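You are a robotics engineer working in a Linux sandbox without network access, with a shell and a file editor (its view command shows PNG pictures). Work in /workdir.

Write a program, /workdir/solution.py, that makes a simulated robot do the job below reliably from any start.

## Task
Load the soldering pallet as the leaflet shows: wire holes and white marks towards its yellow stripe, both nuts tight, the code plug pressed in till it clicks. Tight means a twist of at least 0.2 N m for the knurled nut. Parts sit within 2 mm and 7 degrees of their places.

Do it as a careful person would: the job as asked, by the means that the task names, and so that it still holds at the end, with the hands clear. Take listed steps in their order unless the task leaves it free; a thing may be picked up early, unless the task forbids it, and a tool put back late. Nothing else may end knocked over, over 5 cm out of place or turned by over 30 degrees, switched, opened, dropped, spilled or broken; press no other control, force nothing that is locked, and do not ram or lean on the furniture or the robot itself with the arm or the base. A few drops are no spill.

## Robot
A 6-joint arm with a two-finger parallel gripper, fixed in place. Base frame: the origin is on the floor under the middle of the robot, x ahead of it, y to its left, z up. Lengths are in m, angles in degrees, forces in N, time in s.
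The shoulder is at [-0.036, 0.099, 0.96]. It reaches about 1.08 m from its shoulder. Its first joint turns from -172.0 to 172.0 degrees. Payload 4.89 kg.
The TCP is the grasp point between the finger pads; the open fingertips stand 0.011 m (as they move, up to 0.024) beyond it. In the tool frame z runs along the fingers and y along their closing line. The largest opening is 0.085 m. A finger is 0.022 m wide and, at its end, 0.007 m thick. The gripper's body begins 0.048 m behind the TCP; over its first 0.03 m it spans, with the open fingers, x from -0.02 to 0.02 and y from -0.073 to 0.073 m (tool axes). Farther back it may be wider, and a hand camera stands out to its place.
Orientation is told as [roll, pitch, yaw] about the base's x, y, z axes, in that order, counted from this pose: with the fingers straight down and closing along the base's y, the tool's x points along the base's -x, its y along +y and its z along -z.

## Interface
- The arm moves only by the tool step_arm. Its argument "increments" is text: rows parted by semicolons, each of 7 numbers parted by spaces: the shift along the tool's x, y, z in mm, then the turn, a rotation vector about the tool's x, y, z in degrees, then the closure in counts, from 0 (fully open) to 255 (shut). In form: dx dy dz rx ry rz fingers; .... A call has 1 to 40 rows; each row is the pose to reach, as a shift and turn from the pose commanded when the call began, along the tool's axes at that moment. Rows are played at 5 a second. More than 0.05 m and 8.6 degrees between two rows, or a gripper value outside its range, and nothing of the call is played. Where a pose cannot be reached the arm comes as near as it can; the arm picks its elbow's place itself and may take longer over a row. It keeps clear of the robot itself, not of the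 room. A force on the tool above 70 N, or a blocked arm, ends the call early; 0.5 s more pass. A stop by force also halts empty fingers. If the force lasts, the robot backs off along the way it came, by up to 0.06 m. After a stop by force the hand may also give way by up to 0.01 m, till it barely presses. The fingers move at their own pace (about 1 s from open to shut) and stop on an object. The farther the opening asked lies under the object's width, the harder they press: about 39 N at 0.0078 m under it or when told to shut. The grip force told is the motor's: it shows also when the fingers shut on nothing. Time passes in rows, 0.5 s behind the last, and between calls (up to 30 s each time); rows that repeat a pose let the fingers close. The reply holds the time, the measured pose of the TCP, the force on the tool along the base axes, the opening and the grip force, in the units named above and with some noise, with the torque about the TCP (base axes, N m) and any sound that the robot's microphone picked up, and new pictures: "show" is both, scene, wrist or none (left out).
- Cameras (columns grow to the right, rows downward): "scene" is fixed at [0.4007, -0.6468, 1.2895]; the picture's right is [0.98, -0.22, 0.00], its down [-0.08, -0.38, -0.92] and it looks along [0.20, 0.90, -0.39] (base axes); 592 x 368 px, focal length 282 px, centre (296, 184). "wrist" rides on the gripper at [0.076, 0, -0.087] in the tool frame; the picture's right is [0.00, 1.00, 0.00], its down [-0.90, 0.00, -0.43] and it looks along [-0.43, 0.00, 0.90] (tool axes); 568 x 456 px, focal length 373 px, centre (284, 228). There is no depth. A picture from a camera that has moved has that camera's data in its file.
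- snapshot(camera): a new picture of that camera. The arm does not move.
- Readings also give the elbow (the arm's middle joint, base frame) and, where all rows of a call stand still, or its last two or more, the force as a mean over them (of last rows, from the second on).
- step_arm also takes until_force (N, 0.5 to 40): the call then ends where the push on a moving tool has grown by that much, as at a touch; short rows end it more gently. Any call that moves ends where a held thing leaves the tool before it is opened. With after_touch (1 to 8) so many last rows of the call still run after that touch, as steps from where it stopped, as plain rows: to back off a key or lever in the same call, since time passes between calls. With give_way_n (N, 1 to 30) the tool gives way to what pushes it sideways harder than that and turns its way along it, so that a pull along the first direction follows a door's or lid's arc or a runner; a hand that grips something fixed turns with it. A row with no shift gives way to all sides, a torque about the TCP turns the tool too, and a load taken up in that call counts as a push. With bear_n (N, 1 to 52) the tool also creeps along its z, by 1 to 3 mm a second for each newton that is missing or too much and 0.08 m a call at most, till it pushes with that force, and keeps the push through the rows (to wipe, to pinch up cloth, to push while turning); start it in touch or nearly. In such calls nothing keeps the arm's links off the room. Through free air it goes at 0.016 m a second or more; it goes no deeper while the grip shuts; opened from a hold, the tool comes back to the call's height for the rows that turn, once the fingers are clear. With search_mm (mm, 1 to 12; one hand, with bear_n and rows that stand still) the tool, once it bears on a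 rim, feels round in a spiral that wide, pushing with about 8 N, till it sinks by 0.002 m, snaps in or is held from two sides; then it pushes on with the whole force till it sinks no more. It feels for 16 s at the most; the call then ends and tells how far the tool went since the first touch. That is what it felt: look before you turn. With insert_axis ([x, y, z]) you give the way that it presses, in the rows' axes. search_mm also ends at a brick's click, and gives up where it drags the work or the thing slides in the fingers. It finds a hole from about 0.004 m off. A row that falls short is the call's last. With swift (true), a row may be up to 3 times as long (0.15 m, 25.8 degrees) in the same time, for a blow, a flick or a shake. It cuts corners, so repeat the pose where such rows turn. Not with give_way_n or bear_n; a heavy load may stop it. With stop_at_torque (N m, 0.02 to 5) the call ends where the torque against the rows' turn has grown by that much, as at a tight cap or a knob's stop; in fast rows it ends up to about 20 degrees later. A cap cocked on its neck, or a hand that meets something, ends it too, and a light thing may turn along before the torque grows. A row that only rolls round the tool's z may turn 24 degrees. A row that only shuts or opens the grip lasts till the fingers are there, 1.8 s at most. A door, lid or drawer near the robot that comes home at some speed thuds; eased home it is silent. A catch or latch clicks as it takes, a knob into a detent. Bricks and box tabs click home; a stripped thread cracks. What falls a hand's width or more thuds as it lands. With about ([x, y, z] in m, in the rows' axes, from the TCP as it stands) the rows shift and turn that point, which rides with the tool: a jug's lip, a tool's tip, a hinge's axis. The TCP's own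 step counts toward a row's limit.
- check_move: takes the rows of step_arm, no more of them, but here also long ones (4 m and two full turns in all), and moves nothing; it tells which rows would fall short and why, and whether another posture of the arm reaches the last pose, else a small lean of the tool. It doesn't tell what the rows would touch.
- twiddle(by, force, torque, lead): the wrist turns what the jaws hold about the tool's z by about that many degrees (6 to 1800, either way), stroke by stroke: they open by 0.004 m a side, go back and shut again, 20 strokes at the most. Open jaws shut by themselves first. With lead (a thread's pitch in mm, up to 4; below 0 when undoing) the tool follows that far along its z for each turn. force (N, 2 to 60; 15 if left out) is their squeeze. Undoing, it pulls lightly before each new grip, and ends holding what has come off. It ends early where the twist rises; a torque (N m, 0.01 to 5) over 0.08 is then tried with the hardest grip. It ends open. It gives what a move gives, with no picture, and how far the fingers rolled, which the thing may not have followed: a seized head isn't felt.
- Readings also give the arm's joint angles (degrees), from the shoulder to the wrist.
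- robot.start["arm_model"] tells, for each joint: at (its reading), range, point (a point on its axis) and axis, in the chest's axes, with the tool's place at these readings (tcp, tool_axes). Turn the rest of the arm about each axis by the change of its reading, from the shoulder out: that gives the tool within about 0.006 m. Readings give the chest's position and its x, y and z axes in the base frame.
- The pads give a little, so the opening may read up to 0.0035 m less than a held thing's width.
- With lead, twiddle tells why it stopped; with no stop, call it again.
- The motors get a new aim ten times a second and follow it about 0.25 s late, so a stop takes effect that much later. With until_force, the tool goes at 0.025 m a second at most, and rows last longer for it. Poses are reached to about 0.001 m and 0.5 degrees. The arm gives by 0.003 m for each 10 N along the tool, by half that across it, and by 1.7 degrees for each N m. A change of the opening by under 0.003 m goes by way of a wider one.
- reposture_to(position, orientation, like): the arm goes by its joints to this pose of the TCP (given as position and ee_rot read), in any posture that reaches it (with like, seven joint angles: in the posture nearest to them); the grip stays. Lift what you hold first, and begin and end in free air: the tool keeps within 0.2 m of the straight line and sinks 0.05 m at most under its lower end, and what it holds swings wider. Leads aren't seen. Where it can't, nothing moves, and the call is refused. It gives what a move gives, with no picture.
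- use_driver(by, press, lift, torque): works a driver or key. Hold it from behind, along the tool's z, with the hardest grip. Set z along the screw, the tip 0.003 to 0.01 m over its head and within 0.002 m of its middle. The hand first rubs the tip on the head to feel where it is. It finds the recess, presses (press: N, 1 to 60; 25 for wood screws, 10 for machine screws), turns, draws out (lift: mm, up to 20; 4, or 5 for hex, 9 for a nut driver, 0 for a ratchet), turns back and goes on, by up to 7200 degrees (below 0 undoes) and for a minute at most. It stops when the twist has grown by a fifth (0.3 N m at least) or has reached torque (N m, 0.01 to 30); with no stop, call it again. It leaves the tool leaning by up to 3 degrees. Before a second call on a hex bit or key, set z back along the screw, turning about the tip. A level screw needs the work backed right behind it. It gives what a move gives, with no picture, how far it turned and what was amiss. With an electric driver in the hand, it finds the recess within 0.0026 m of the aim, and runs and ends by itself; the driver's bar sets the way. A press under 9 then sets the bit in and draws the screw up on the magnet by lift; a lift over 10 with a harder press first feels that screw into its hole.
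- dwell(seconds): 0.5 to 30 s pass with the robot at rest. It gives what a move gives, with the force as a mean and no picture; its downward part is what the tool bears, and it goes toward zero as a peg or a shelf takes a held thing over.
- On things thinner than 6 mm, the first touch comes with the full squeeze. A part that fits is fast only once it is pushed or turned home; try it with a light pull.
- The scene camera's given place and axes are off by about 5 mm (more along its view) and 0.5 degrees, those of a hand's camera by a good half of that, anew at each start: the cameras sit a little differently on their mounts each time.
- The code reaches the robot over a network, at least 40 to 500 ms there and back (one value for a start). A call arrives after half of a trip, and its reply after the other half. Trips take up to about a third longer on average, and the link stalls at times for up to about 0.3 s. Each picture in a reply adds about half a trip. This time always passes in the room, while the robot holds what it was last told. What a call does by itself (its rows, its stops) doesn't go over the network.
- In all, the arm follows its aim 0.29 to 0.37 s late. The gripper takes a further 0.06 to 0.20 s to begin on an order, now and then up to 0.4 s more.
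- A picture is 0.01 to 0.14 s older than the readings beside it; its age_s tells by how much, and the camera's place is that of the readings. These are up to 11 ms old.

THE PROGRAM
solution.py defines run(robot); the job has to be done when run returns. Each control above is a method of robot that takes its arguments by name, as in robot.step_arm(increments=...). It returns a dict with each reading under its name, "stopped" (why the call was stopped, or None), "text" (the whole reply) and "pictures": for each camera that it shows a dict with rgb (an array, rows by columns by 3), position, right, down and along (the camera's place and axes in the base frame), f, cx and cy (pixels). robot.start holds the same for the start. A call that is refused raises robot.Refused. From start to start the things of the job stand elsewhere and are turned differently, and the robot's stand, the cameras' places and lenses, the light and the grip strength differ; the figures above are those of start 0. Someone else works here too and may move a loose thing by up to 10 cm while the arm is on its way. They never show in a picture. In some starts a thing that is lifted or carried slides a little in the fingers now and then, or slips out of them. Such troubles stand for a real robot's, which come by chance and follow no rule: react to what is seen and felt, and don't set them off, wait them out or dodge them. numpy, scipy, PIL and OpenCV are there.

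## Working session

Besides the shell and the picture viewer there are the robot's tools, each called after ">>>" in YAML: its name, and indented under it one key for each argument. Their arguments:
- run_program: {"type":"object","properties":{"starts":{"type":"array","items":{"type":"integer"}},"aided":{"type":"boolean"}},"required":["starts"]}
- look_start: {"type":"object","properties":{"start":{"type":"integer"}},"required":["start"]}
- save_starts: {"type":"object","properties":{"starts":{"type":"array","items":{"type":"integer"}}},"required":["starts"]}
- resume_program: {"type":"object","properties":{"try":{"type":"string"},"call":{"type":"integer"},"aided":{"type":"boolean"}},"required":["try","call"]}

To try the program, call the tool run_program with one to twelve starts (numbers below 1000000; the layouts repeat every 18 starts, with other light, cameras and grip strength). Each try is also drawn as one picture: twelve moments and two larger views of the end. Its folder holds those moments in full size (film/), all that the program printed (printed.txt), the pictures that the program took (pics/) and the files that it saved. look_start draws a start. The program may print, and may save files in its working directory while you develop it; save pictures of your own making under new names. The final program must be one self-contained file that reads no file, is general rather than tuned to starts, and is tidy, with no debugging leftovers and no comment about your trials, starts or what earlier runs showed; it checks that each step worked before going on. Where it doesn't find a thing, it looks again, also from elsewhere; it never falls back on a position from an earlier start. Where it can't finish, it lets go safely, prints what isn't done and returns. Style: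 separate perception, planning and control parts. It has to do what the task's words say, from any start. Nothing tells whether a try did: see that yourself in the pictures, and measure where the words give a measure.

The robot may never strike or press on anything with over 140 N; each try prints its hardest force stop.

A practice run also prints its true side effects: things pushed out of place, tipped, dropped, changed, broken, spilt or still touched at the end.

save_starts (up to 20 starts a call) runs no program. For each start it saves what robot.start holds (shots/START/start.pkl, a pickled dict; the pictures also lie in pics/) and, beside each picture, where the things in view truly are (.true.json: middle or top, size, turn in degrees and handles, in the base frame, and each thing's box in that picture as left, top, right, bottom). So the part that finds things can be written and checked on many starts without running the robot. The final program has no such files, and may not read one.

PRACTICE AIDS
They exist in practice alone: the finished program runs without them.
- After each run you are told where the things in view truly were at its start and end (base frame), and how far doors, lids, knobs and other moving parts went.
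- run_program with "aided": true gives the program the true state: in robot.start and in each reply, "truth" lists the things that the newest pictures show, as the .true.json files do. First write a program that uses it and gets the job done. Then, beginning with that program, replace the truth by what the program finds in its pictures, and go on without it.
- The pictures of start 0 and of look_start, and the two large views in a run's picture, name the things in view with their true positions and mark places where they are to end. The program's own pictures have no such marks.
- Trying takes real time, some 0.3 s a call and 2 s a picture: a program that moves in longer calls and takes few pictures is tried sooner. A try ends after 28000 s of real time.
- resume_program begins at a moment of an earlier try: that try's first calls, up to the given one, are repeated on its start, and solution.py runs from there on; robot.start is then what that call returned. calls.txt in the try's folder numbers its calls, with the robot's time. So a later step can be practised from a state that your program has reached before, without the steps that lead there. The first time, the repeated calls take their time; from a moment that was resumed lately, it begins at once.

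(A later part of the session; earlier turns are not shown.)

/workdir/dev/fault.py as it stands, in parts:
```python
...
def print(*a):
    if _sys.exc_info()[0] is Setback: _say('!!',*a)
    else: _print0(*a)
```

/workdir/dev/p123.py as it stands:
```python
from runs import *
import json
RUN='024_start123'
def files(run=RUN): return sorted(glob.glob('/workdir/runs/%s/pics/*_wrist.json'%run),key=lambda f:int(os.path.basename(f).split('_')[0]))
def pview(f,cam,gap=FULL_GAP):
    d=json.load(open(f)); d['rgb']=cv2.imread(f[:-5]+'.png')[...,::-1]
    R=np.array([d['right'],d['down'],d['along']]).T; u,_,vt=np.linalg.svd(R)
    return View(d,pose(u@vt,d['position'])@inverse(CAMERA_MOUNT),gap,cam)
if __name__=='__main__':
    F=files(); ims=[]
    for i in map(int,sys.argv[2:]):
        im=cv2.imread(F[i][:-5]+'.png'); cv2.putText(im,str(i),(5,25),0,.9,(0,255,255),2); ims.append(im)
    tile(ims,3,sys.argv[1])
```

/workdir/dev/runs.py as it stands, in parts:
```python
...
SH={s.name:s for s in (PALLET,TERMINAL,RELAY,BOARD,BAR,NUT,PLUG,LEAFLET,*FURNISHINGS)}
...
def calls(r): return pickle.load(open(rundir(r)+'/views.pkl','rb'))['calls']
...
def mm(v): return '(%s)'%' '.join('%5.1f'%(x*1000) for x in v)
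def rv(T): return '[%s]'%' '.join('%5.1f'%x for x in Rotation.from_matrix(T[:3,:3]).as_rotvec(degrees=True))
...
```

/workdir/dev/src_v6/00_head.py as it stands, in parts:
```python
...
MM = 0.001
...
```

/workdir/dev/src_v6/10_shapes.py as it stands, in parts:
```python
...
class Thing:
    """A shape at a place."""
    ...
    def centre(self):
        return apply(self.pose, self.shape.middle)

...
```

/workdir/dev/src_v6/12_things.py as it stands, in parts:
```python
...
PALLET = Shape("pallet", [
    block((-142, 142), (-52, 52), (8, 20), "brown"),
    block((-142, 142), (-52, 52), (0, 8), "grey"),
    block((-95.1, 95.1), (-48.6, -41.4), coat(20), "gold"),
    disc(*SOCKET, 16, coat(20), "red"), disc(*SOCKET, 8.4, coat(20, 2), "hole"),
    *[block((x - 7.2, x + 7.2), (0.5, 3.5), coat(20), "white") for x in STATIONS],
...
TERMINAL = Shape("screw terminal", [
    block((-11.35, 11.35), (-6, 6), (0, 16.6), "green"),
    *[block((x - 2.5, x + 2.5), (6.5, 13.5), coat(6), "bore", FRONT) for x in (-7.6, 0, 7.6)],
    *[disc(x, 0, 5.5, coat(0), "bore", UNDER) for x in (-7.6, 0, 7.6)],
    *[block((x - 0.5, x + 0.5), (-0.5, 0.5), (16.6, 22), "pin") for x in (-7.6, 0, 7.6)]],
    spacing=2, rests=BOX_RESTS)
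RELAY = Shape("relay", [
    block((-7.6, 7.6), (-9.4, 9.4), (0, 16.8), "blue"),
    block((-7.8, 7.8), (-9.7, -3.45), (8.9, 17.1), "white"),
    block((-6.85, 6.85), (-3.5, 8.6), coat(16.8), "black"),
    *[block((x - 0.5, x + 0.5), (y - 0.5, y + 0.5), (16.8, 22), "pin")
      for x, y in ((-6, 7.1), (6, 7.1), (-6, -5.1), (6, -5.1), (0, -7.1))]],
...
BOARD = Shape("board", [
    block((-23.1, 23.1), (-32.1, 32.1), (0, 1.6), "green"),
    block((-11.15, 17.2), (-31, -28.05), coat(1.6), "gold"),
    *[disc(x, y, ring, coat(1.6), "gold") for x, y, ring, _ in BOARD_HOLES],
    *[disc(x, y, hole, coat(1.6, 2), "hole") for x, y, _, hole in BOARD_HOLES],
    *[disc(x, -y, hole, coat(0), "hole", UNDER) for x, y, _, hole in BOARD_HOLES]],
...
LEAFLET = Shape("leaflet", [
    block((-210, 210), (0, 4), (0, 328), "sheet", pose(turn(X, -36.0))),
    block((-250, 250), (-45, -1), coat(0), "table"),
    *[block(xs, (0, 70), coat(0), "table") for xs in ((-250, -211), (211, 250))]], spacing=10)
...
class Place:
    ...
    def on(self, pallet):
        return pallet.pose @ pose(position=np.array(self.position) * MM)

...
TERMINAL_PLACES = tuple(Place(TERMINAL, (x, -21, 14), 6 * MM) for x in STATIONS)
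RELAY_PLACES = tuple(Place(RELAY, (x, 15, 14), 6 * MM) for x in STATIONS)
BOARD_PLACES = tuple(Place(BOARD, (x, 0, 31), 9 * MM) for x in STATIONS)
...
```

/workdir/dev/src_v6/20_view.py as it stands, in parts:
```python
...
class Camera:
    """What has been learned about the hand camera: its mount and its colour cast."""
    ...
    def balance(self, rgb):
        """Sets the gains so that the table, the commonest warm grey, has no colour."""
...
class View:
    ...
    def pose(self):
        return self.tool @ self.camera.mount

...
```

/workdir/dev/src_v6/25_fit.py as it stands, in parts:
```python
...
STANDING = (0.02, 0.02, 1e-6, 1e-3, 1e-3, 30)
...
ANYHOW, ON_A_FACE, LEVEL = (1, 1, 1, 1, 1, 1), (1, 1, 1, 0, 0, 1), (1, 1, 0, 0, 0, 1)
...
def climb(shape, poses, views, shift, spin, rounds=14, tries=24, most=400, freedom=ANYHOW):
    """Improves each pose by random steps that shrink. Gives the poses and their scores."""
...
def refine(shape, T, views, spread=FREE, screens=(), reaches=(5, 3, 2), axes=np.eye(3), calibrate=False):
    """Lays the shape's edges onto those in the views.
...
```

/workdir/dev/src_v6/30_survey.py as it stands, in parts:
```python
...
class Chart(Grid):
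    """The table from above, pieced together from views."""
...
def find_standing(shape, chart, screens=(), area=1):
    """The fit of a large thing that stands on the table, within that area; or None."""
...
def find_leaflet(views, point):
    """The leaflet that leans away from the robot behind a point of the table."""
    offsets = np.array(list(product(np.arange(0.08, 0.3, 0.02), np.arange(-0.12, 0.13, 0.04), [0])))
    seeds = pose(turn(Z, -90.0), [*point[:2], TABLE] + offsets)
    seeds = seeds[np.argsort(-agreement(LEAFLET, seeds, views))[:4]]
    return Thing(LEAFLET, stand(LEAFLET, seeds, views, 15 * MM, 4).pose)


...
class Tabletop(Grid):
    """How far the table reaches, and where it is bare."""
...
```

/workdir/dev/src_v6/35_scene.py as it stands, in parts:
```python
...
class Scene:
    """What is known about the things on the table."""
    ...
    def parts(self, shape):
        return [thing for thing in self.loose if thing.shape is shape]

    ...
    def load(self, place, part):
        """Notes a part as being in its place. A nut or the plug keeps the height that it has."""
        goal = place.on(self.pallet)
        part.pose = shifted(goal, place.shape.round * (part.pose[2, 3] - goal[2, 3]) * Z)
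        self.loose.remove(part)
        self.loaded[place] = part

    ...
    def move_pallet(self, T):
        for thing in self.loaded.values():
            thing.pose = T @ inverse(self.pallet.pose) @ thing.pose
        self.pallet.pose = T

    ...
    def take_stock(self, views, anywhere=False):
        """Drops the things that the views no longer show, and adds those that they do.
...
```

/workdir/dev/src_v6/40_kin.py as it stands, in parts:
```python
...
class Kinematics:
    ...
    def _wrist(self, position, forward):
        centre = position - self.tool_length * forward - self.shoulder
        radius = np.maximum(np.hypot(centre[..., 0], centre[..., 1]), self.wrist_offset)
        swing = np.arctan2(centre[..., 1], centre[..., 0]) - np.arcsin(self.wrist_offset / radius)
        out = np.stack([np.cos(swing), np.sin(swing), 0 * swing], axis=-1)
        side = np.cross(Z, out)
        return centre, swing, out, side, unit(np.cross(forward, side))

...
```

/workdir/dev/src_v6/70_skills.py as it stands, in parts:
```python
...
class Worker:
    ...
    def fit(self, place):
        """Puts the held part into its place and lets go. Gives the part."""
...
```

View /tmp/a.png

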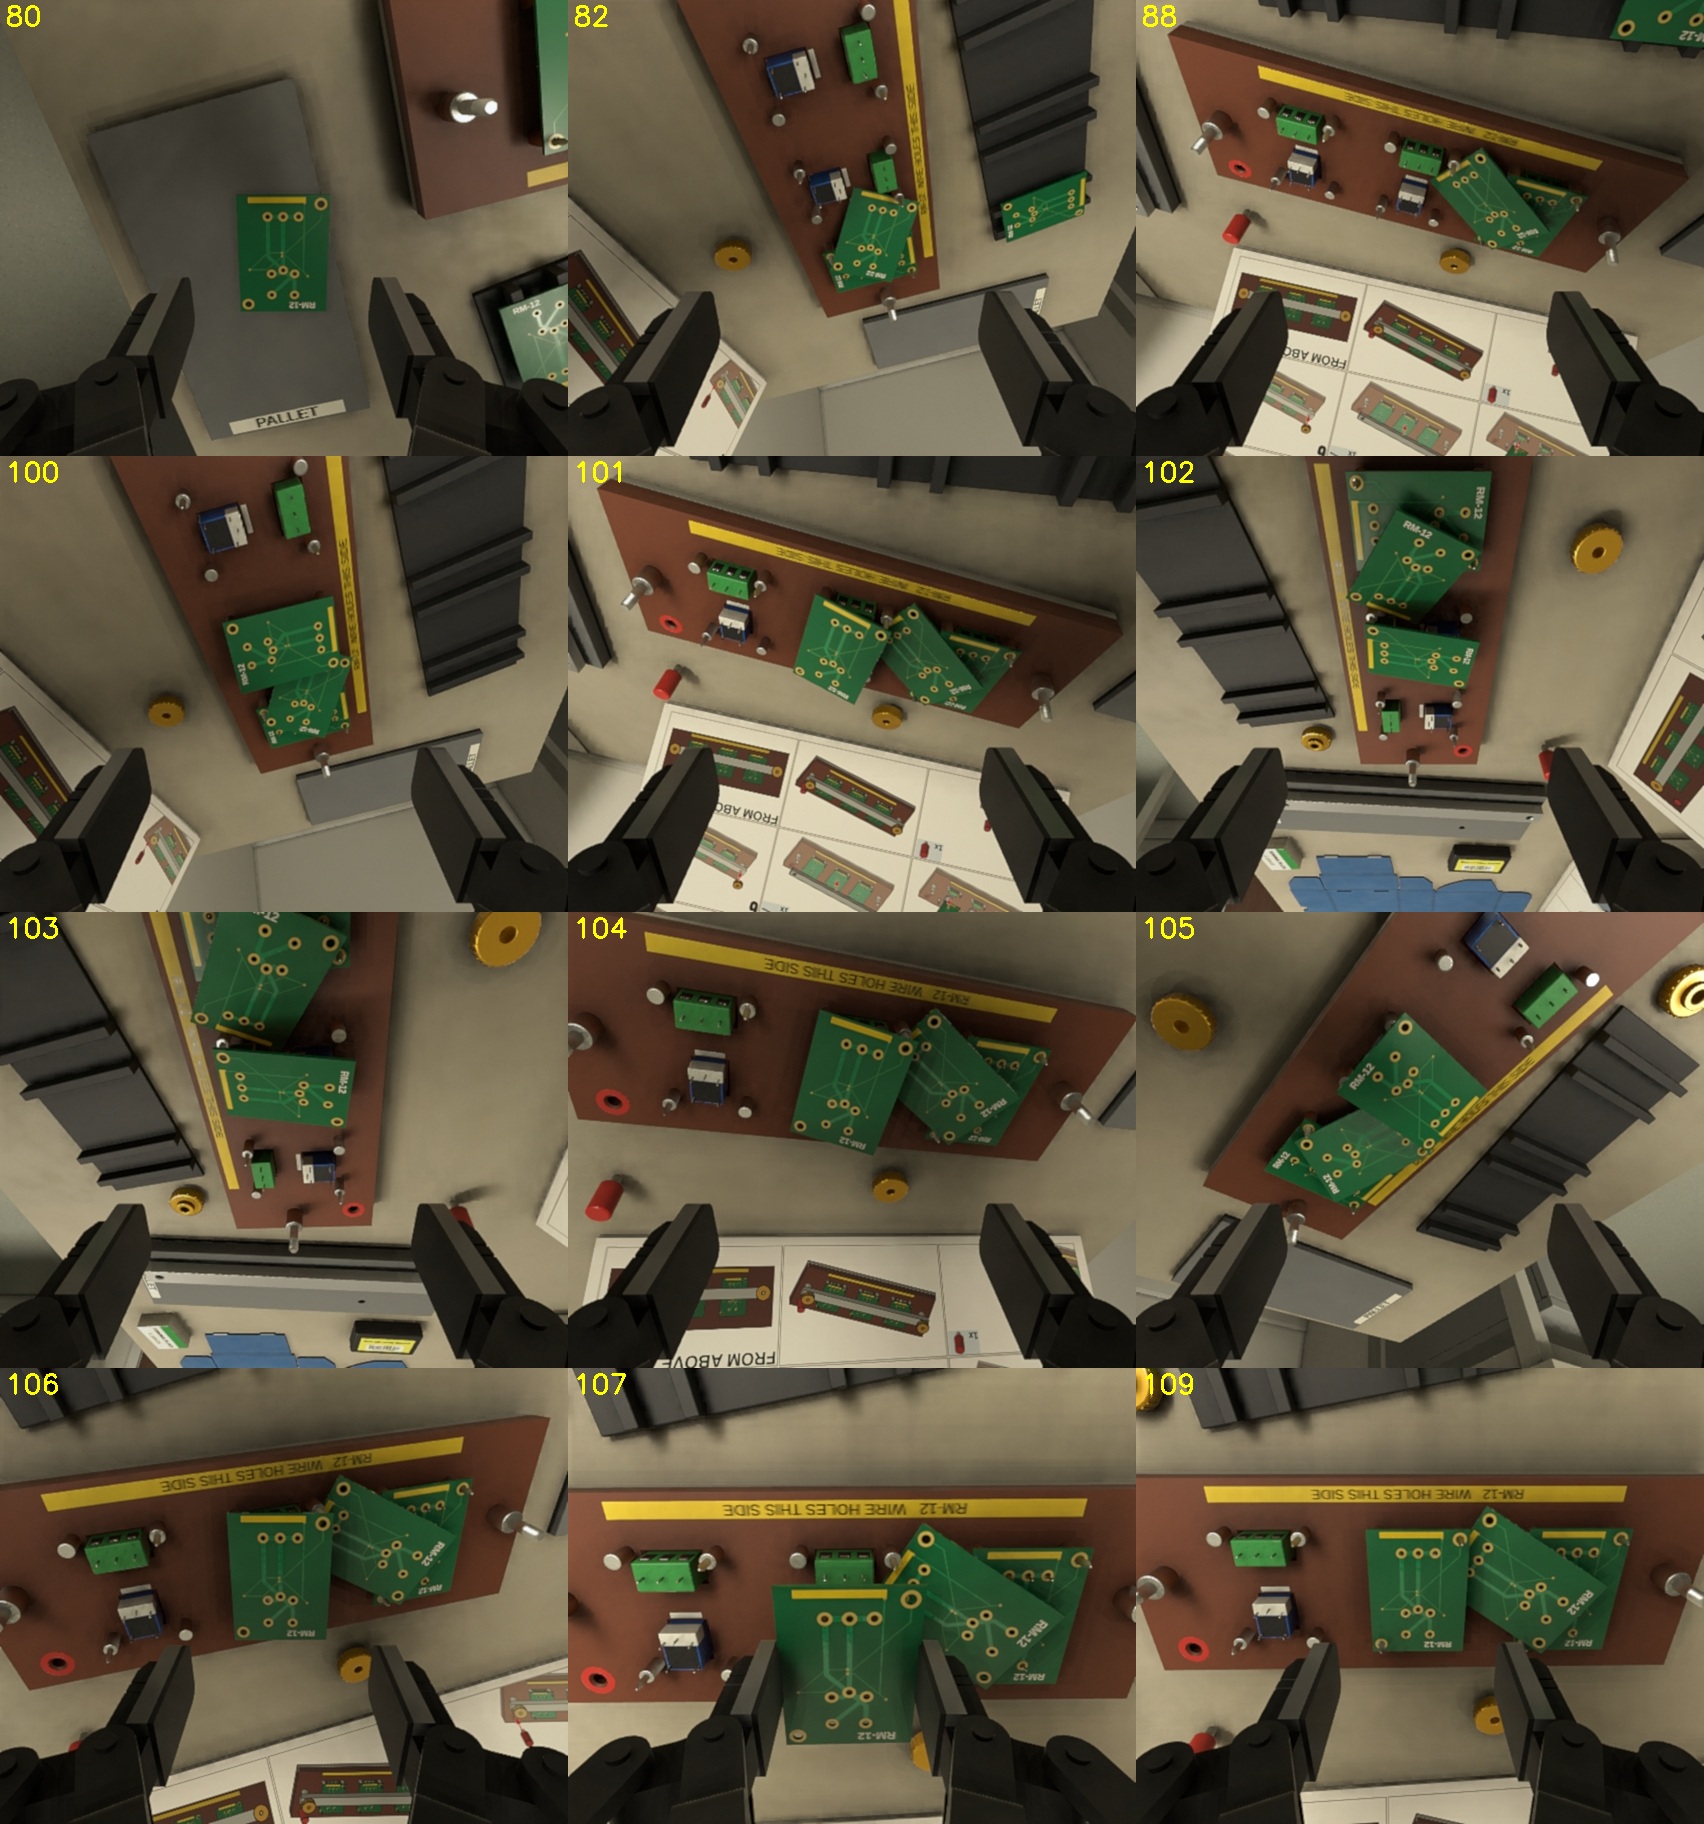

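```bash
cd /workdir/dev; export OMP_NUM_THREADS=1 OPENBLAS_NUM_THREADS=1; cat > s123.py <<'E'
from p123 import *
import pickle
F=files()
def build():
    cam=Camera(); V=lambda i:pview(F[i],cam)
    ov=V(1); cam.balance(ov.rgb); ov=V(1)
    sc=Scene(); fit=find_standing(PALLET,Chart([ov],(0.25,-0.17),(1.05,0.88))); sc.pallet=Thing(PALLET,fit.pose)
    m=sc.pallet.pose[:3,3]; views=[V(i) for i in range(2,10)]; allv=views+[ov]+[V(i) for i in range(10,15)]
    seeds=climb(PALLET,sc.pallet.pose[None],allv,3*MM,5,freedom=LEVEL)[0]
    sc.move_pallet(refine(PALLET,seeds[0],allv,STANDING,reaches=(12,8,5,3,2),calibrate=True).pose)
    sc.leaflets=[find_leaflet(views+[ov],m-y*Y) for y in (0,.5)]
    sc.take_stock(views)
    pickle.dump(dict(cam=(cam.mount,cam.gains,cam.table_light),pallet=sc.pallet.pose,leaf=[t.pose for t in sc.leaflets],loose=[(t.shape.name,t.pose,t.merit) for t in sc.loose],table=sc.table.__dict__),open('/tmp/s123.pkl','wb'))
def state():
    d=pickle.load(open('/tmp/s123.pkl','rb')); cam=Camera(*d['cam']); sc=Scene(); sc.pallet=Thing(PALLET,d['pallet']); sc.leaflets=[Thing(LEAFLET,T) for T in d['leaf']]
    sc.loose=[Thing(SH[n],T,m) for n,T,m in d['loose'] if SH[n] not in (TERMINAL,RELAY)]; sc.table=Tabletop.__new__(Tabletop); sc.table.__dict__=d['table']
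    for p in TERMINAL_PLACES+RELAY_PLACES+BOARD_PLACES[:1]: sc.loaded[p]=Thing(p.shape,p.on(sc.pallet),1.5)
    bs=sc.parts(BOARD); keep=min(bs,key=lambda t:np.linalg.norm(t.centre[:2]-[.54,.42])); sc.loose=[t for t in sc.loose if t.shape is not BOARD or t is keep]
    return sc,cam
if __name__=='__main__':
    build(); sc,cam=state(); print(sc.pallet.pose[:3,3],rv(sc.pallet.pose),[(t.shape.name,mm(t.centre)) for t in sc.loose]); print([mm(t.centre) for t in sc.loaded.values()])
E
time python3 s123.py; cat fault.py; cat exp3.py | head -60
```

```text
[0.67455969 0.33532817 0.74000002] [ -0.0   0.0 -90.0] [('clamp parts block', '(656.4  94.7 747.5)'), ('flat parts block', '(604.5 571.4 744.0)'), ('board rest', '(547.5 338.7 746.5)'), ('plug carton', '(491.7 -24.6 748.0)'), ('board case', '(754.7 -39.7 748.5)'), ('clamp bar', '(665.6 122.1 765.0)'), ('board', '(533.7 417.6 754.1)'), ('knurled nut', '(774.2 385.2 746.6)'), ('code plug', '(790.9 195.3 756.4)')]
['(653.5 407.3 765.0)', '(653.6 335.3 765.0)', '(653.6 263.3 765.0)', '(689.4 407.3 765.0)', '(689.4 335.3 765.0)', '(689.5 263.3 765.0)', '(674.5 407.3 771.8)']


# ---- dev only: fault injection
import zlib as _z
_FA={}
def _setup(robot):
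    rng=np.random.default_rng(_z.crc32(np.ascontiguousarray(robot.start['pictures']['wrist']['rgb']).tobytes()))
    counts={TERMINAL:3,RELAY:3,BOARD:3,BAR:1,NUT:2,PLUG:1}; shapes=list(counts)
    _FA.update(rng=rng,drops={(shapes[i],int(rng.integers(counts[shapes[i]]))) for i in rng.permutation(6)[:3]},seen={},shift=int(rng.integers(1,13)),n=0)
    _say('FAULTS',[(s.name,i) for s,i in _FA['drops']],_FA['shift']); _CAP[0]=2900
def _fault(w,place):
    rng=_FA['rng']; k=_FA['seen'].get(place.shape,0); _FA['seen'][place.shape]=k+1; _FA['n']+=1
    if (place.shape,k) in _FA['drops']:
        twin=inverse(w.plan.pallet)@w.plan.end; high=max(place.entry+.02,CRUISE+.02-w.plan.end[2,3])
        rows=w.route(w.tool_for(w.scene.pallet.pose@twin,high))
        if rows is not None:
            d=distance(rows,rows[-1]); far=rng.choice([0.0,0.03,0.06]); w.arm.play(rows[:int(np.argmax(d<=far+1e-6))+1])
            o=w.arm.opening; w.arm.set_opening(w.plan.width+.012); w.arm.set_opening(o); _say('FAULT dropped',place.shape.name,far)
    elif _FA['n']>=_FA['shift']>0:
        _FA['shift']=0; size=rng.choice([.012,.03,.07]); T=w.scene.pallet.pose
        by=size*turn(Z,rng.uniform(0,360))@X; spin=rng.uniform(-1,1)*size*150
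        w.scene.move_pallet(shifted(turned(T,turn(Z,spin),T[:3,3]),by)); _say('FAULT pallet belief',_mm(by),'%.1f'%spin)
_wrap(Worker,'bring_to',None,_fault)
_print0=print
def print(*a):
    if _sys.exc_info()[0] is Setback: _say('!!',*a)
    else: _print0(*a)


# ---- dev only: forced end-to-end grips, plug dropped in the gutter
_V={'drops':0,'done':set()}
def _setup(robot): _CAP[0]=1300
def _lying(t): return angle(t.pose[:3,2],Z)>60
def _after_begin(r,j):
    sc=j.scene; n=lambda sh:min(2,sum(map(_lying,sc.parts(sh))))
    G['STAGES']=(TERMINAL_PLACES[:n(TERMINAL)]+RELAY_PLACES[:n(RELAY)],(PLUG_PLACE,)); _say('STAGES',n(TERMINAL),n(RELAY))
_wrap(Job,'begin',_after_begin)
_np0=Job.next_part
def _np1(j,place):
    p=_np0(j,place); return max(j.scene.parts(place.shape),key=lambda t:(_lying(t),t is p))
Job.next_part=_np1
_C0={}
def _force(r,j,part):
    sh=part.shape; g=grips_of(sh); _C0.setdefault(sh,g.costs.copy()); key=(sh,len(j.scene.loaded))
    z=np.abs(g.tools[:,2,1])>.9; g.costs[:]=_C0[sh]+50*(~z)*(_lying(part) and key not in _V['done'])
_wrap(Job,'examine',_force)
_wrap(Job,'move_aside',lambda r,j,part,plan:_V['done'].add((part.shape,len(j.scene.loaded))))
def _drop(w,place):
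    if place.shape is PLUG and not _V['drops']:
        _V['drops']=1; twin=inverse(w.plan.pallet)@w.plan.end
        T=shifted(w.scene.pallet.pose@twin,w.scene.pallet.pose[:3,:3]@[.035,-.02,.045]); w.travel(w.tool_for(T))
        o=w.arm.opening; w.arm.set_opening(w.plan.width+.012); w.arm.set_opening(o); _say('FAULT dropped plug')
_wrap(Worker,'bring_to',None,_drop)
real	0m30.646s
user	0m29.485s
sys	0m1.387s
```

```bash
cd /workdir; cat dev/src/50*
```

```text
# ---- Grips ---------------------------------------------------------------------------

# For each part: the axes that the fingers may close along, each with its cost; and how far the
# tool may lean while the part goes into the pallet.
CLOSINGS = {TERMINAL: {1: 0, 0: 0.4, 2: 4}, RELAY: {1: 0, 0: 0.4, 2: 4}, BOARD: {0: 0, 1: 0.4},
            BAR: {1: 0, 2: 0.4}, NUT: {1: 0, 2: 3}, PLUG: {1: 0, 2: 3}}
LEANS = {TERMINAL: 25, RELAY: 25, BOARD: 25, BAR: 25, NUT: 1, PLUG: 55}
STEEPEST = 73.0             # the farthest that the tool is ever tilted
PLAYS = (7 * MM, 4 * MM, 2.5 * MM)      # how far each open finger may stand off from a part
RISES = np.array([0, 3, 7, 12, 19, 28, 42, 60]) * MM
WOUND_BACK = -150.0         # the last joint's angle before a nut's first turn


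@dataclass
class Grips:
    """Tool poses in a part's frame, the width that each closes on, and how poorly it holds."""
    tools: np.ndarray
    widths: np.ndarray
    costs: np.ndarray
    skims: np.ndarray       # whether the fingertips first feel for the surface under the part


def pinches(shape, index, rotation):
    """Yields the ways to pinch a part across one of its axes, with the tool turned so.

    Each is the fingertips' place, the share of the part's side that they hold, and a cost."""
    small = shape.radius < 0.03
    jutting = shape.corners[shape.bulk.depth(shape.corners) < -MM]
    size = np.ptp(jutting if small and index == 2 else shape.bulk.corners, axis=0)
    face, margin = np.minimum(size, 0.07), 2 * MM if shape is BOARD else 1.5 * MM
    face[[0, index] if shape.round and index == 1 else index] = 0
    counts = np.clip(np.ceil(face / (0.4 * MM)), 1, 30)
    contacts = np.stack(np.meshgrid(*[(np.arange(n) - (n - 1) / 2) * side / n
                                      for side, n in zip(face, counts)]), axis=-1).reshape(-1, 3)
    across, _, along = (contacts @ rotation).T
    tips = np.r_[np.arange(along.max(), along.min() + margin, -max(MM, np.ptp(along) / 16)),
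                 along.max() + np.array([0.4, 1, 2, 3, 4.5]) * MM]
    asides = np.array([0, -4, 4, -8, 8, -12, 12, -16, 16][:9 if small else 5]) * MM
    for tip, aside in product(tips, asides * max(1, face.max() / 0.05)):
        held = (np.abs(across - aside) < 0.011 - margin) & (np.abs(tip - along - 0.019) < 0.019 - margin)
        if held.sum() > 2 and tip - along.min() < (0.2 if shape is BAR else 0.05):
            off_centre = np.linalg.norm(contacts[held, :2].mean(axis=0)) / (0.012 + 0.1 * face.max())
            place = shape.bulk.sphere[0] + rotation @ [aside, 0, tip]
            place[index] = shape.middle[index]
            yield place, held.mean(), (off_centre ** 2 + 12 * abs(aside) + 2 * (abs(aside) > 11.5 * MM)
                                       + 0.3 * ramp(tip - along.min(), 0.008, 0.0))


def skim(rotation):
    """Like a pinch, for a board that lies flat: the fingertips' lowest corner is at its face.

    The tool has to lean a little for that, as upright fingertips ride up onto the board."""
    down = np.sign(rotation[2, 2]) * Z
    slope = rotation[:, 0] @ down
    place = BOARD.middle - 0.8 * MM * down - 0.011 * np.sign(slope) * rotation[:, 0]
    return place, 0.1, 1.0 + 8 * abs(slope)


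@lru_cache
def grips_of(shape):
    found = []
    for index, side, tilt in product(CLOSINGS[shape], (1, -1), np.arange(0, 360, 7.5)):
        if shape.round and (side < 0 if index == 1 else tilt % 30):
            continue        # a round part's twins give these
        closing, width = side * np.eye(3)[index], (shape.high - shape.low)[index]
        forward = turn(closing, tilt) @ (-Y if index == 2 else -Z)
        rotation = np.column_stack([np.cross(closing, forward), closing, forward])
        ways = [(*way, False) for way in pinches(shape, index, rotation)]
        if shape is BOARD and 0.96 < abs(forward[2]) < 0.995:
            ways.append((*skim(rotation), True))
        found += [(pose(rotation, tip - fingertip(width) * forward), width, share,
                   cost + CLOSINGS[shape][index], skims) for tip, share, cost, skims in ways]
    tools, widths, shares, costs, skims = map(np.array, zip(*found))
    return Grips(tools, widths, costs - 0.8 * np.log(shares / shares.max()), skims)


def fitting_costs(shape):
    """How poorly each grip suits putting the part into its place. A nut is held on its axis."""
    tools = grips_of(shape).tools
    lean = angle(tools[:, :3, 2], -Z)
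    centred = (np.linalg.norm(tools[:, :2, 3], axis=1) < 0.5 * MM) | (shape is not NUT)
    return np.where(centred & (lean < LEANS[shape]), lean / 25, np.inf)


def way_out(tools):
    """The direction nearest to straight up in which open fingers slide off a part."""
    closing = tools[..., :3, 1]
    return unit(Z - closing[..., 2:] * closing)


def drag_out(tools):
    """The level move that draws a finger out from under a part that has been let go."""
    closing = tools[..., :3, 1]
    return -0.035 * unit(closing * [1, 1, 0]) * np.sign(closing[..., 2:]) * (np.abs(closing[..., 2:]) > 0.25)


def lowest_of_hand(tools, gap, ups=Z):
    """The height of the hand's lowest point at each tool pose, along `ups`."""
    spheres = hand_spheres(round(gap, 4))
    local = np.sum(tools[:, :3, :3] * ups[..., None], axis=1)
    lowest = [(some @ spheres[:, :3].T - spheres[:, 3]).min(axis=1)
              for some in np.array_split(local, 1 + len(local) // 500)]
    return np.concatenate(lowest) + np.sum(tools[:, :3, 3] * ups, axis=1)


def tilt_cost(tilt):
    return np.where(tilt < STEEPEST, 0.5 * (tilt / 45) ** 2 + ramp(tilt, 55, STEEPEST), np.inf)


def tightness(room, wanted=3 * MM):
    return np.where(room > 0.15 * MM, 1.5 * ramp(room, wanted, 0) ** 2, np.inf)


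@lru_cache
def lay_downs(shape):
    """For each way to lie and each grip: the cost of setting the part down so, and its rotation.

    The part may lean when it is let go, as long as it then falls the right way. It may lean
    farther where the upper finger can pull it over."""
    grips, options = grips_of(shape), []
    weighed = shape.corners - shape.bulk.sphere[0]
    for up in shape.rests:
        back = -grips.tools[:, :3, 2]
        sides = np.array([side for side in BOX_RESTS if abs(side @ up) < 0.5])
        towards = sides[np.argmax(back @ sides.T, axis=1)]

        def leaning(lean):
            ups = np.cos(np.radians(lean)) * up + np.sin(np.radians(lean)) * towards
            return ups, -(ups @ weighed.T).min(axis=1)

        costs, best = np.full(len(back), np.inf), np.zeros((len(back), 3))
        heights = np.array([leaning(lean)[1] for lean in range(91)])
        tipping = np.cumprod(heights > np.maximum.accumulate(heights) - 0.03 * MM, axis=0).sum(axis=0) - 5
        under = np.abs(grips.tools[:, :3, 1] @ up) > 0.9    # one finger ends up under the part
        tipping = np.where(under, (tipping + 15) * (shape is BAR), tipping)
        if shape.round and up[0]:
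            tipping = np.maximum(tipping, 7)    # on its side it may roll, but it doesn't tip
        for lean in range(0, 75, 5):
            ups = leaning(lean)[0]
            tilt, lift = angle(back, ups), np.zeros(len(back))
            fall = heights[lean] - heights[0]
            stable = (lean < tipping - 6) & (tilt < STEEPEST) & (fall < (0.03 if shape is BOARD else 0.008))
            for width in np.unique(grips.widths[stable]):
                mine = stable & (grips.widths == width)
                lift[mine] = lowest_of_hand(grips.tools[mine], width + 2 * PLAYS[-1], ups[mine])
            room = lift - (ups @ shape.corners.T).min(axis=1)
            cost = np.where(stable, tilt_cost(tilt) + tightness(room)
                            + 0.3 * (lean > 0) + 4 * (lean / np.maximum(tipping, 1)) ** 2, np.inf)
            best[cost < costs], costs = ups[cost < costs], np.minimum(cost, costs)
        options.append((up, costs, best))
    return options


def ranked(costs, surcharge, batch=60):
    """Yields (total, index) from the least total up; surcharges are worked out only as needed."""
    order, waiting = np.argsort(costs), []
    order = order[np.isfinite(costs[order])]
    for first in range(0, len(order), batch):
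        some = order[first:first + batch]
        waiting = sorted(waiting + [entry for entry in zip(costs[some] + surcharge(some), some)
                                    if np.isfinite(entry[0])])
        while waiting and waiting[0][0] <= costs[some[-1]]:
            yield waiting.pop(0)
    yield from waiting


def spots_for(shape, up, surfaces):
    """The poses with that direction up that are free on the surfaces, and the room to spare."""
    turns = pose(turn(Z, np.arange(0.0, 360, 15)) @ turn_onto(up, Z)) @ pose(position=-shape.middle)
    turns[:, 2, 3] -= apply(turns[0], shape.corners)[:, 2].min()
    along = np.linspace(-1, 1, 21) * shape.high[0] if shape is BAR else np.zeros(1)
    needed = (shape.high[1] if shape is BAR else shape.radius) + 0.006 + 0.012 * (np.abs(along) < 0.02)
    ends, spare = [], []
    for surface, T in product(surfaces, turns):
        poses = shifted(T, surface.spots)
        room = (surface.space(apply(poses, shape.middle + np.outer(along, X))) - needed).min(axis=1)
        ends.append(poses[room > 0])
        spare.append(room[room > 0])
    return np.concatenate(ends), np.concatenate(spare)


def slots_for(up, things):
    """The poses of a level board on free rails of the board rest, and the room to spare."""
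    turns = pose(turn(Z, np.array([0.0, 180.0])) @ turn_onto(up, Z), BOARD.middle)
    ends = np.reshape([thing.pose @ shifted(turns, [x * MM, 0, BOARD_REST.high[2]])
                       for thing, x in product(things, REST_SLOTS) if thing.shape is BOARD_REST],
                      (-1, 4, 4)) @ pose(position=-BOARD.middle)
    others = obstacles_of([thing for thing in things if thing.shape is not BOARD_REST])
    spare = clearance(apply(ends, BOARD.spots.points), 0.0, others, 0.03) - 4 * MM
    return ends[spare > 0], spare[spare > 0]


@dataclass
class Plan:
    """How a part is picked up, and where it is let go."""
    cost: float
    start: np.ndarray           # the part's pose now
    grip: np.ndarray            # the tool's pose in the part's frame
    width: float
    skims: bool
    play: float                 # how far the fingers stand off before they close
    end: np.ndarray = None      # the part's pose when it is let go
    end_play: float = PLAYS[0]
    pallet: np.ndarray = None   # the pallet's pose, if the part is let go in its place


class Planner:
    """Chooses grips, and places to set parts down, among the things on the table."""

    def __init__(self, mover, fixed):
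        self.mover, self.fixed = mover, fixed
        self.failures = []      # tool poses at which picking up went wrong

    def access(self, tools, widths, things, part=None, plays=PLAYS):
        """The cost of getting the fingers in and out at these poses, and the play to do it with."""
        costs, chosen = np.full(len(tools), np.inf), np.zeros(len(tools))
        around, own = obstacles_of(things) + self.fixed, obstacles_of([part] if part else [])
        for width in np.unique(widths):
            floor = lowest_of_hand(tools, width)
            mine = np.flatnonzero((widths == width) & (floor > TABLE))
            shut = self.mover.room(tools[mine], width, around + [floor_at(TABLE - 0.005)], far=0.006)
            mine, shut = mine[shut > 0], shut[shut > 0]
            paths = shifted(tools[mine, None], RISES[:, None] * way_out(tools[mine])[:, None])
            for play in plays if len(mine) else ():
                room = self.mover.room(paths, width + 2 * play, around + own, far=0.006)
                room = room.reshape(len(mine), -1).min(axis=1)
                lowest = np.minimum(floor[mine], lowest_of_hand(tools[mine], width + 2 * play))
                cost = (tightness(lowest - TABLE) + tightness(np.minimum(room, shut))
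                        + 0.3 * ramp(room, 0.006, 0.003) + 10 * (plays[0] - play))
                better = cost < costs[mine]
                costs[mine[better]], chosen[mine[better]] = cost[better], play
        return costs, chosen

    def failures_at(self, part):
        return sum(np.linalg.norm(T[:3, 3] - part.centre) < 0.035 for T in self.failures)

    def _bad_memories(self, tools):
        """For each tool pose, how often picking up went wrong at much the same pose."""
        return sum((distance(tools, T) < 8 * MM) & (angle(tools[:, :3, 2], T[:3, 2]) < 12)
                   & (np.abs(tools[:, :3, 1] @ T[:3, 1]) > 0.93) for T in self.failures)

    def _pickups(self, part, things, grip_costs, grip_surcharge=np.zeros_like):
        """Yields the grip's index and the plan of each way to pick a part up, the best first."""
        grips, T = grips_of(part.shape), part.pose
        if part.shape.round:
            T = T @ pose(turn(Z, np.degrees(np.arctan2(T[2, 1], T[2, 0]))))
        starts, usable = T @ part.shape.twins, np.flatnonzero(np.isfinite(grip_costs))
        twin, index = np.nonzero(angle(grips.tools[usable, :3, 2], -starts[:, None, 2, :3]) < STEEPEST)
        index = usable[index]
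        tools, plays = starts[twin] @ grips.tools[index], np.zeros(len(index))
        joints, reachable, _ = self.mover.kinematics.solve(tools)
        costs = (grips.costs[index] + grip_costs[index] + tilt_cost(angle(tools[:, :3, 2], -Z))
                 + 0.1 * (joints[:, 5] / 180) ** 2 + 1.5 * self._bad_memories(tools)
                 + np.where(reachable, 0, np.inf))

        def surcharge(some):
            cost = grip_surcharge(index[some]).astype(float)
            open_ = some[np.isfinite(cost)]
            extra, plays[open_] = self.access(tools[open_], grips.widths[index[open_]], things, part)
            cost[np.isfinite(cost)] += extra
            return cost

        for cost, n in ranked(costs, surcharge):
            i = index[n]
            yield i, Plan(cost, starts[twin[n]], grips.tools[i], grips.widths[i],
                          grips.skims[i], plays[n])

    def direct(self, part, place, pallet, things):
        """A plan that takes the part straight to its place, or None."""
        grips, goal = grips_of(part.shape), place.on(pallet)
        ends = goal @ part.shape.twins[::2 if part.shape.round else 1]
        around, arrivals = near(things, goal[:3, 3], 0.25), {}
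        best_roll, weight = (WOUND_BACK, 3.0) if part.shape is NUT else (0.0, 0.2)

        def arrival(indices):
            new = np.setdiff1d(indices, list(arrivals)).astype(int)
            tools = (ends[:, None] @ grips.tools[new]).reshape(-1, 4, 4)
            costs, plays = self.access(tools, np.tile(grips.widths[new], len(ends)), around,
                                       plays=PLAYS[1:])
            costs += weight * ((self.mover.kinematics.solve(tools)[0][:, 5] - best_roll) / 180) ** 2
            for column, i in enumerate(new):
                row = costs[column::len(new)].argmin()
                arrivals[i] = costs[column::len(new)][row], ends[row], plays[column::len(new)][row]
            return np.array([arrivals[i][0] for i in indices])

        for i, plan in self._pickups(part, things, fitting_costs(part.shape), arrival):
            return replace(plan, end=arrivals[i][1], end_play=arrivals[i][2], pallet=pallet.pose)
        return None

    def around_nut(self, nut, things):
        """A plan that grips a nut where it is, so as to turn it; or None."""
        return next((plan for _, plan in self._pickups(nut, things, fitting_costs(NUT))), None)

    def aside(self, part, things, surfaces):
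        """A plan that sets the part down on a free surface, as upright as it can; or None."""
        options = lay_downs(part.shape)
        costs = np.array([cost + angle(up, Z) / 12 for up, cost, _ in options])
        tried = []
        for i, plan in self._pickups(part, things, costs.min(axis=0)):
            if any(turn_between(plan.grip, other) < 1 for other in tried):
                continue
            tried.append(plan.grip)
            up = options[costs[:, i].argmin()][2][i]
            berth = self.berth(Thing(part.shape, plan.start), plan.grip, plan.width, up, things, surfaces)
            if berth:
                return replace(plan, end=berth[0], end_play=berth[1])
            if len(tried) > 12:
                break
        return None

    def berth(self, part, grip, width, up, things, surfaces):
        """A free place for a part that is let go with that direction up: its pose and the play.

        A board that is about level goes on the board rest if it can, where it is easy to grip."""
        choose = partial(self._best_berth, part, grip, width, things)
        level = part.shape is BOARD and abs(up[2]) > 0.9
        on_rest = choose(*slots_for(np.sign(up[2]) * Z, things)) if level else None
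        return on_rest or choose(*spots_for(part.shape, up, surfaces))

    def _best_berth(self, part, grip, width, things, ends, spare):
        if not len(ends):
            return None
        tools = ends @ grip
        joints, reachable, _ = self.mover.kinematics.solve(tools)
        far = np.linalg.norm((ends[:, :3, 3] - self.mover.kinematics.shoulder)[:, :2], axis=1)
        costs = (2 * ramp(spare, 0.025, 0) ** 2 + 2 * distance(ends, part.pose)
                 + 2 * ramp(far, 0.8, 0.95) + 0.5 * ramp(np.abs(joints[:, 4] - 90), 40, 70)
                 + self.mover.effort(part.pose @ grip, tools) / 300 + np.where(reachable, 0, np.inf))
        costs[np.argsort(costs)[1500:]] = np.inf
        plays, drags = np.zeros(len(ends)), drag_out(tools)
        room = lowest_of_hand(tools[:1], width)[0] - apply(ends[0], part.shape.corners)[:, 2].min()
        least = min(tightness(room), 1.5)

        def surcharge(some):
            access = partial(self.access, widths=np.full(len(some), width), things=things,
                             plays=PLAYS[-1:] if drags.any() else PLAYS)
            cost, plays[some] = access(tools[some])
            for share in (0.5, 1.0) if drags.any() else ():
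                cost = np.maximum(cost, access(shifted(tools[some], share * drags[some]))[0])
            return cost - least

        return next(((ends[i], plays[i]) for _, i in ranked(costs, surcharge)), None)
```

```bash
cd /workdir/dev; python3 - <<'E'
import json,glob,os,numpy as np
c={}
for l in open('../runs/024_start123/calls.txt'):
    p=l.split(); c[int(p[0])]=(float(p[1]),p[3])
fs=sorted(glob.glob('../runs/024_start123/pics/*_wrist.json'),key=lambda f:int(os.path.basename(f).split('_')[0]))
out=[]; last=0
for i,f in enumerate(fs):
    n=int(os.path.basename(f).split('_')[0]); d=json.load(open(f))
    p=np.array(d['position']); a=np.array(d['along']); t=p+a*(0.76-p[2])/a[2]
    if i>105 and n-last>5: out.append('%d:c%d(+%d) t%.0f z%.2f>(%.2f,%.2f)'%(i,n,n-last,c.get(n,(0,))[0],p[2],t[0],t[1]))
    last=n
print(len(fs),' | '.join(out))
E
python3 p123.py /tmp/a.png 120 121 122 139 140 141 
```

```text
893 107:c429(+10) t974 z0.91>(0.67,0.34) | 109:c438(+7) t988 z0.93>(0.68,0.34) | 502:c1257(+12) t2814 z0.92>(0.67,0.26) | 504:c1266(+7) t2832 z0.95>(0.68,0.26)
```

View /workdir/runs/024_start123/film.png

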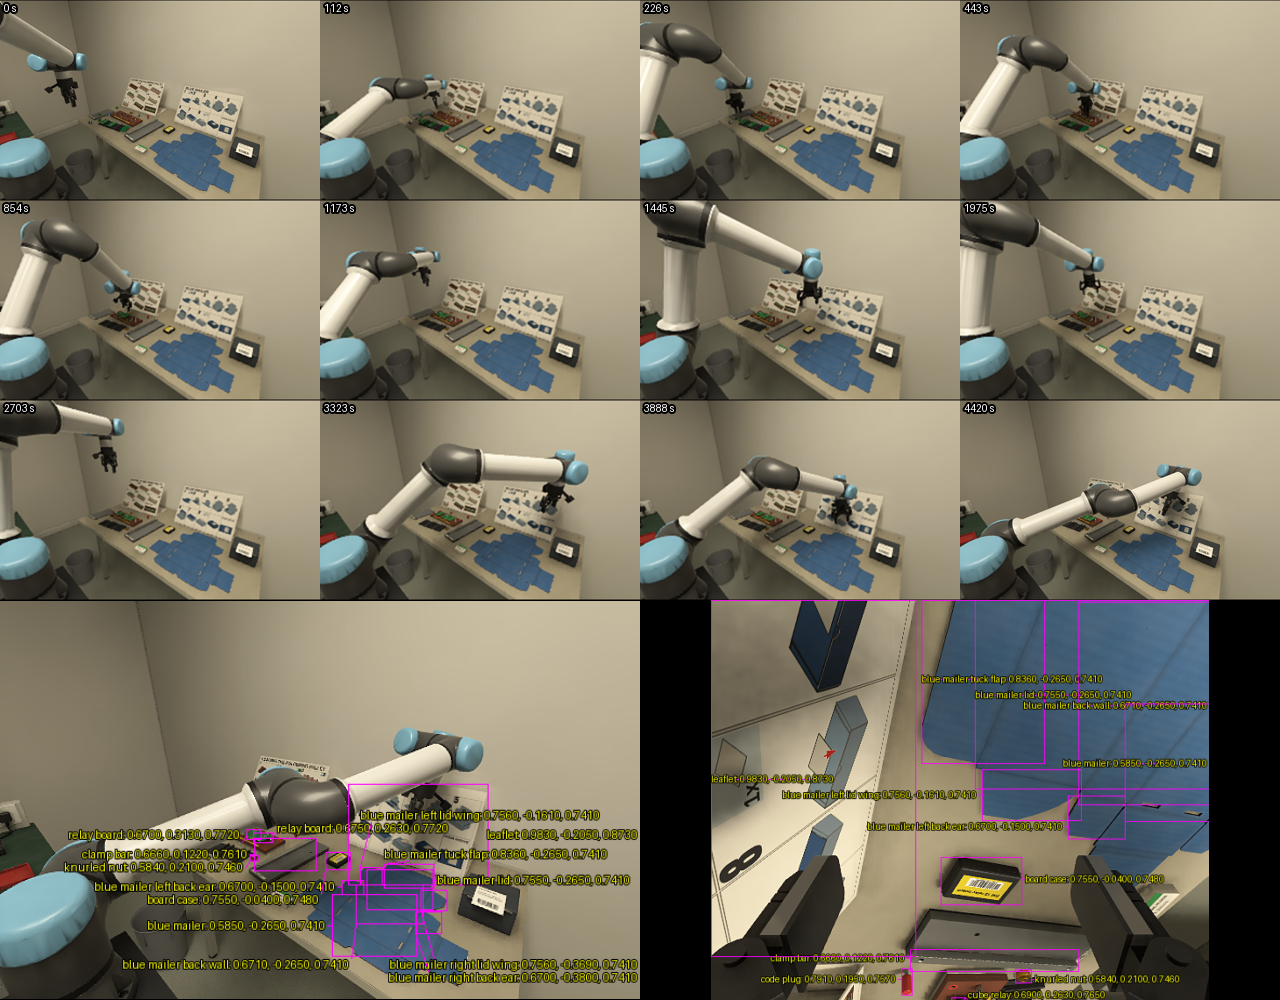

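```bash
cd /workdir/dev; python3 p123.py /tmp/a.png 120 121 122 498 499 500 501 502 503 504 506 507; python3 - <<'E'
import json,glob,os,numpy as np
fs=sorted(glob.glob('../runs/024_start123/pics/*_wrist.json'),key=lambda f:int(os.path.basename(f).split('_')[0]))
out=[]
for i,f in list(enumerate(fs))[490:540]:
    n=int(os.path.basename(f).split('_')[0]); d=json.load(open(f))
    p=np.array(d['position']); a=np.array(d['along']); t=p+a*(0.76-p[2])/a[2]
    out.append('%d:c%d z%.2f>(%.2f,%.2f)'%(i,n,p[2],t[0],t[1]))
print(' | '.join(out))
E
```

```text
490:c1223 z1.08>(0.78,0.44) | 491:c1225 z1.08>(0.78,0.59) | 492:c1227 z1.23>(0.75,0.34) | 493:c1229 z0.96>(0.68,0.38) | 494:c1231 z1.07>(0.47,0.09) | 495:c1233 z1.07>(0.45,-0.04) | 496:c1235 z1.07>(0.55,-0.04) | 497:c1237 z1.07>(0.56,0.09) | 498:c1239 z0.92>(0.69,0.40) | 499:c1241 z0.92>(0.66,0.36) | 500:c1243 z0.92>(0.67,0.36) | 501:c1245 z0.93>(0.68,0.40) | 502:c1257 z0.92>(0.67,0.26) | 503:c1259 z0.90>(0.66,0.26) | 504:c1266 z0.95>(0.68,0.26) | 505:c1268 z0.96>(0.68,0.38) | 506:c1270 z0.93>(0.73,0.35) | 507:c1272 z0.96>(0.68,0.29) | 508:c1274 z0.93>(0.67,0.29) | 509:c1276 z0.93>(0.72,0.34) | 510:c1278 z0.93>(0.64,0.36) | 511:c1281 z1.23>(0.74,0.33) | 512:c1283 z0.96>(0.68,0.38) | 513:c1285 z1.07>(0.65,0.35) | 514:c1287 z1.07>(0.65,0.21) | 515:c1289 z1.06>(0.77,0.23) | 516:c1291 z1.06>(0.76,0.35) | 517:c1293 z0.96>(0.68,0.38) | 518:c1295 z0.93>(0.73,0.35) | 519:c1297 z0.96>(0.67,0.29) | 520:c1299 z0.92>(0.69,0.30) | 521:c1301 z0.92>(0.73,0.34) | 522:c1303 z0.92>(0.66,0.36) | 523:c1305 z1.23>(0.75,0.34) | 524:c1307 z0.96>(0.68,0.38) | 525:c1309 z1.10>(0.69,0.43) | 526:c1311 z1.10>(0.70,0.28) | 527:c1313 z1.08>(0.80,0.27) | 528:c1315 z1.08>(0.80,0.41) | 529:c1317 z0.92>(0.53,0.08) | 530:c1319 z0.92>(0.58,0.11) | 531:c1321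 z0.92>(0.53,0.15) | 532:c1323 z1.23>(0.75,0.33) | 533:c1325 z0.96>(0.68,0.38) | 534:c1327 z1.07>(0.51,0.25) | 535:c1329 z1.07>(0.51,0.10) | 536:c1331 z1.07>(0.61,0.10) | 537:c1333 z1.07>(0.61,0.24) | 538:c1335 z1.08>(0.58,0.55) | 539:c1337 z1.07>(0.57,0.39)
```

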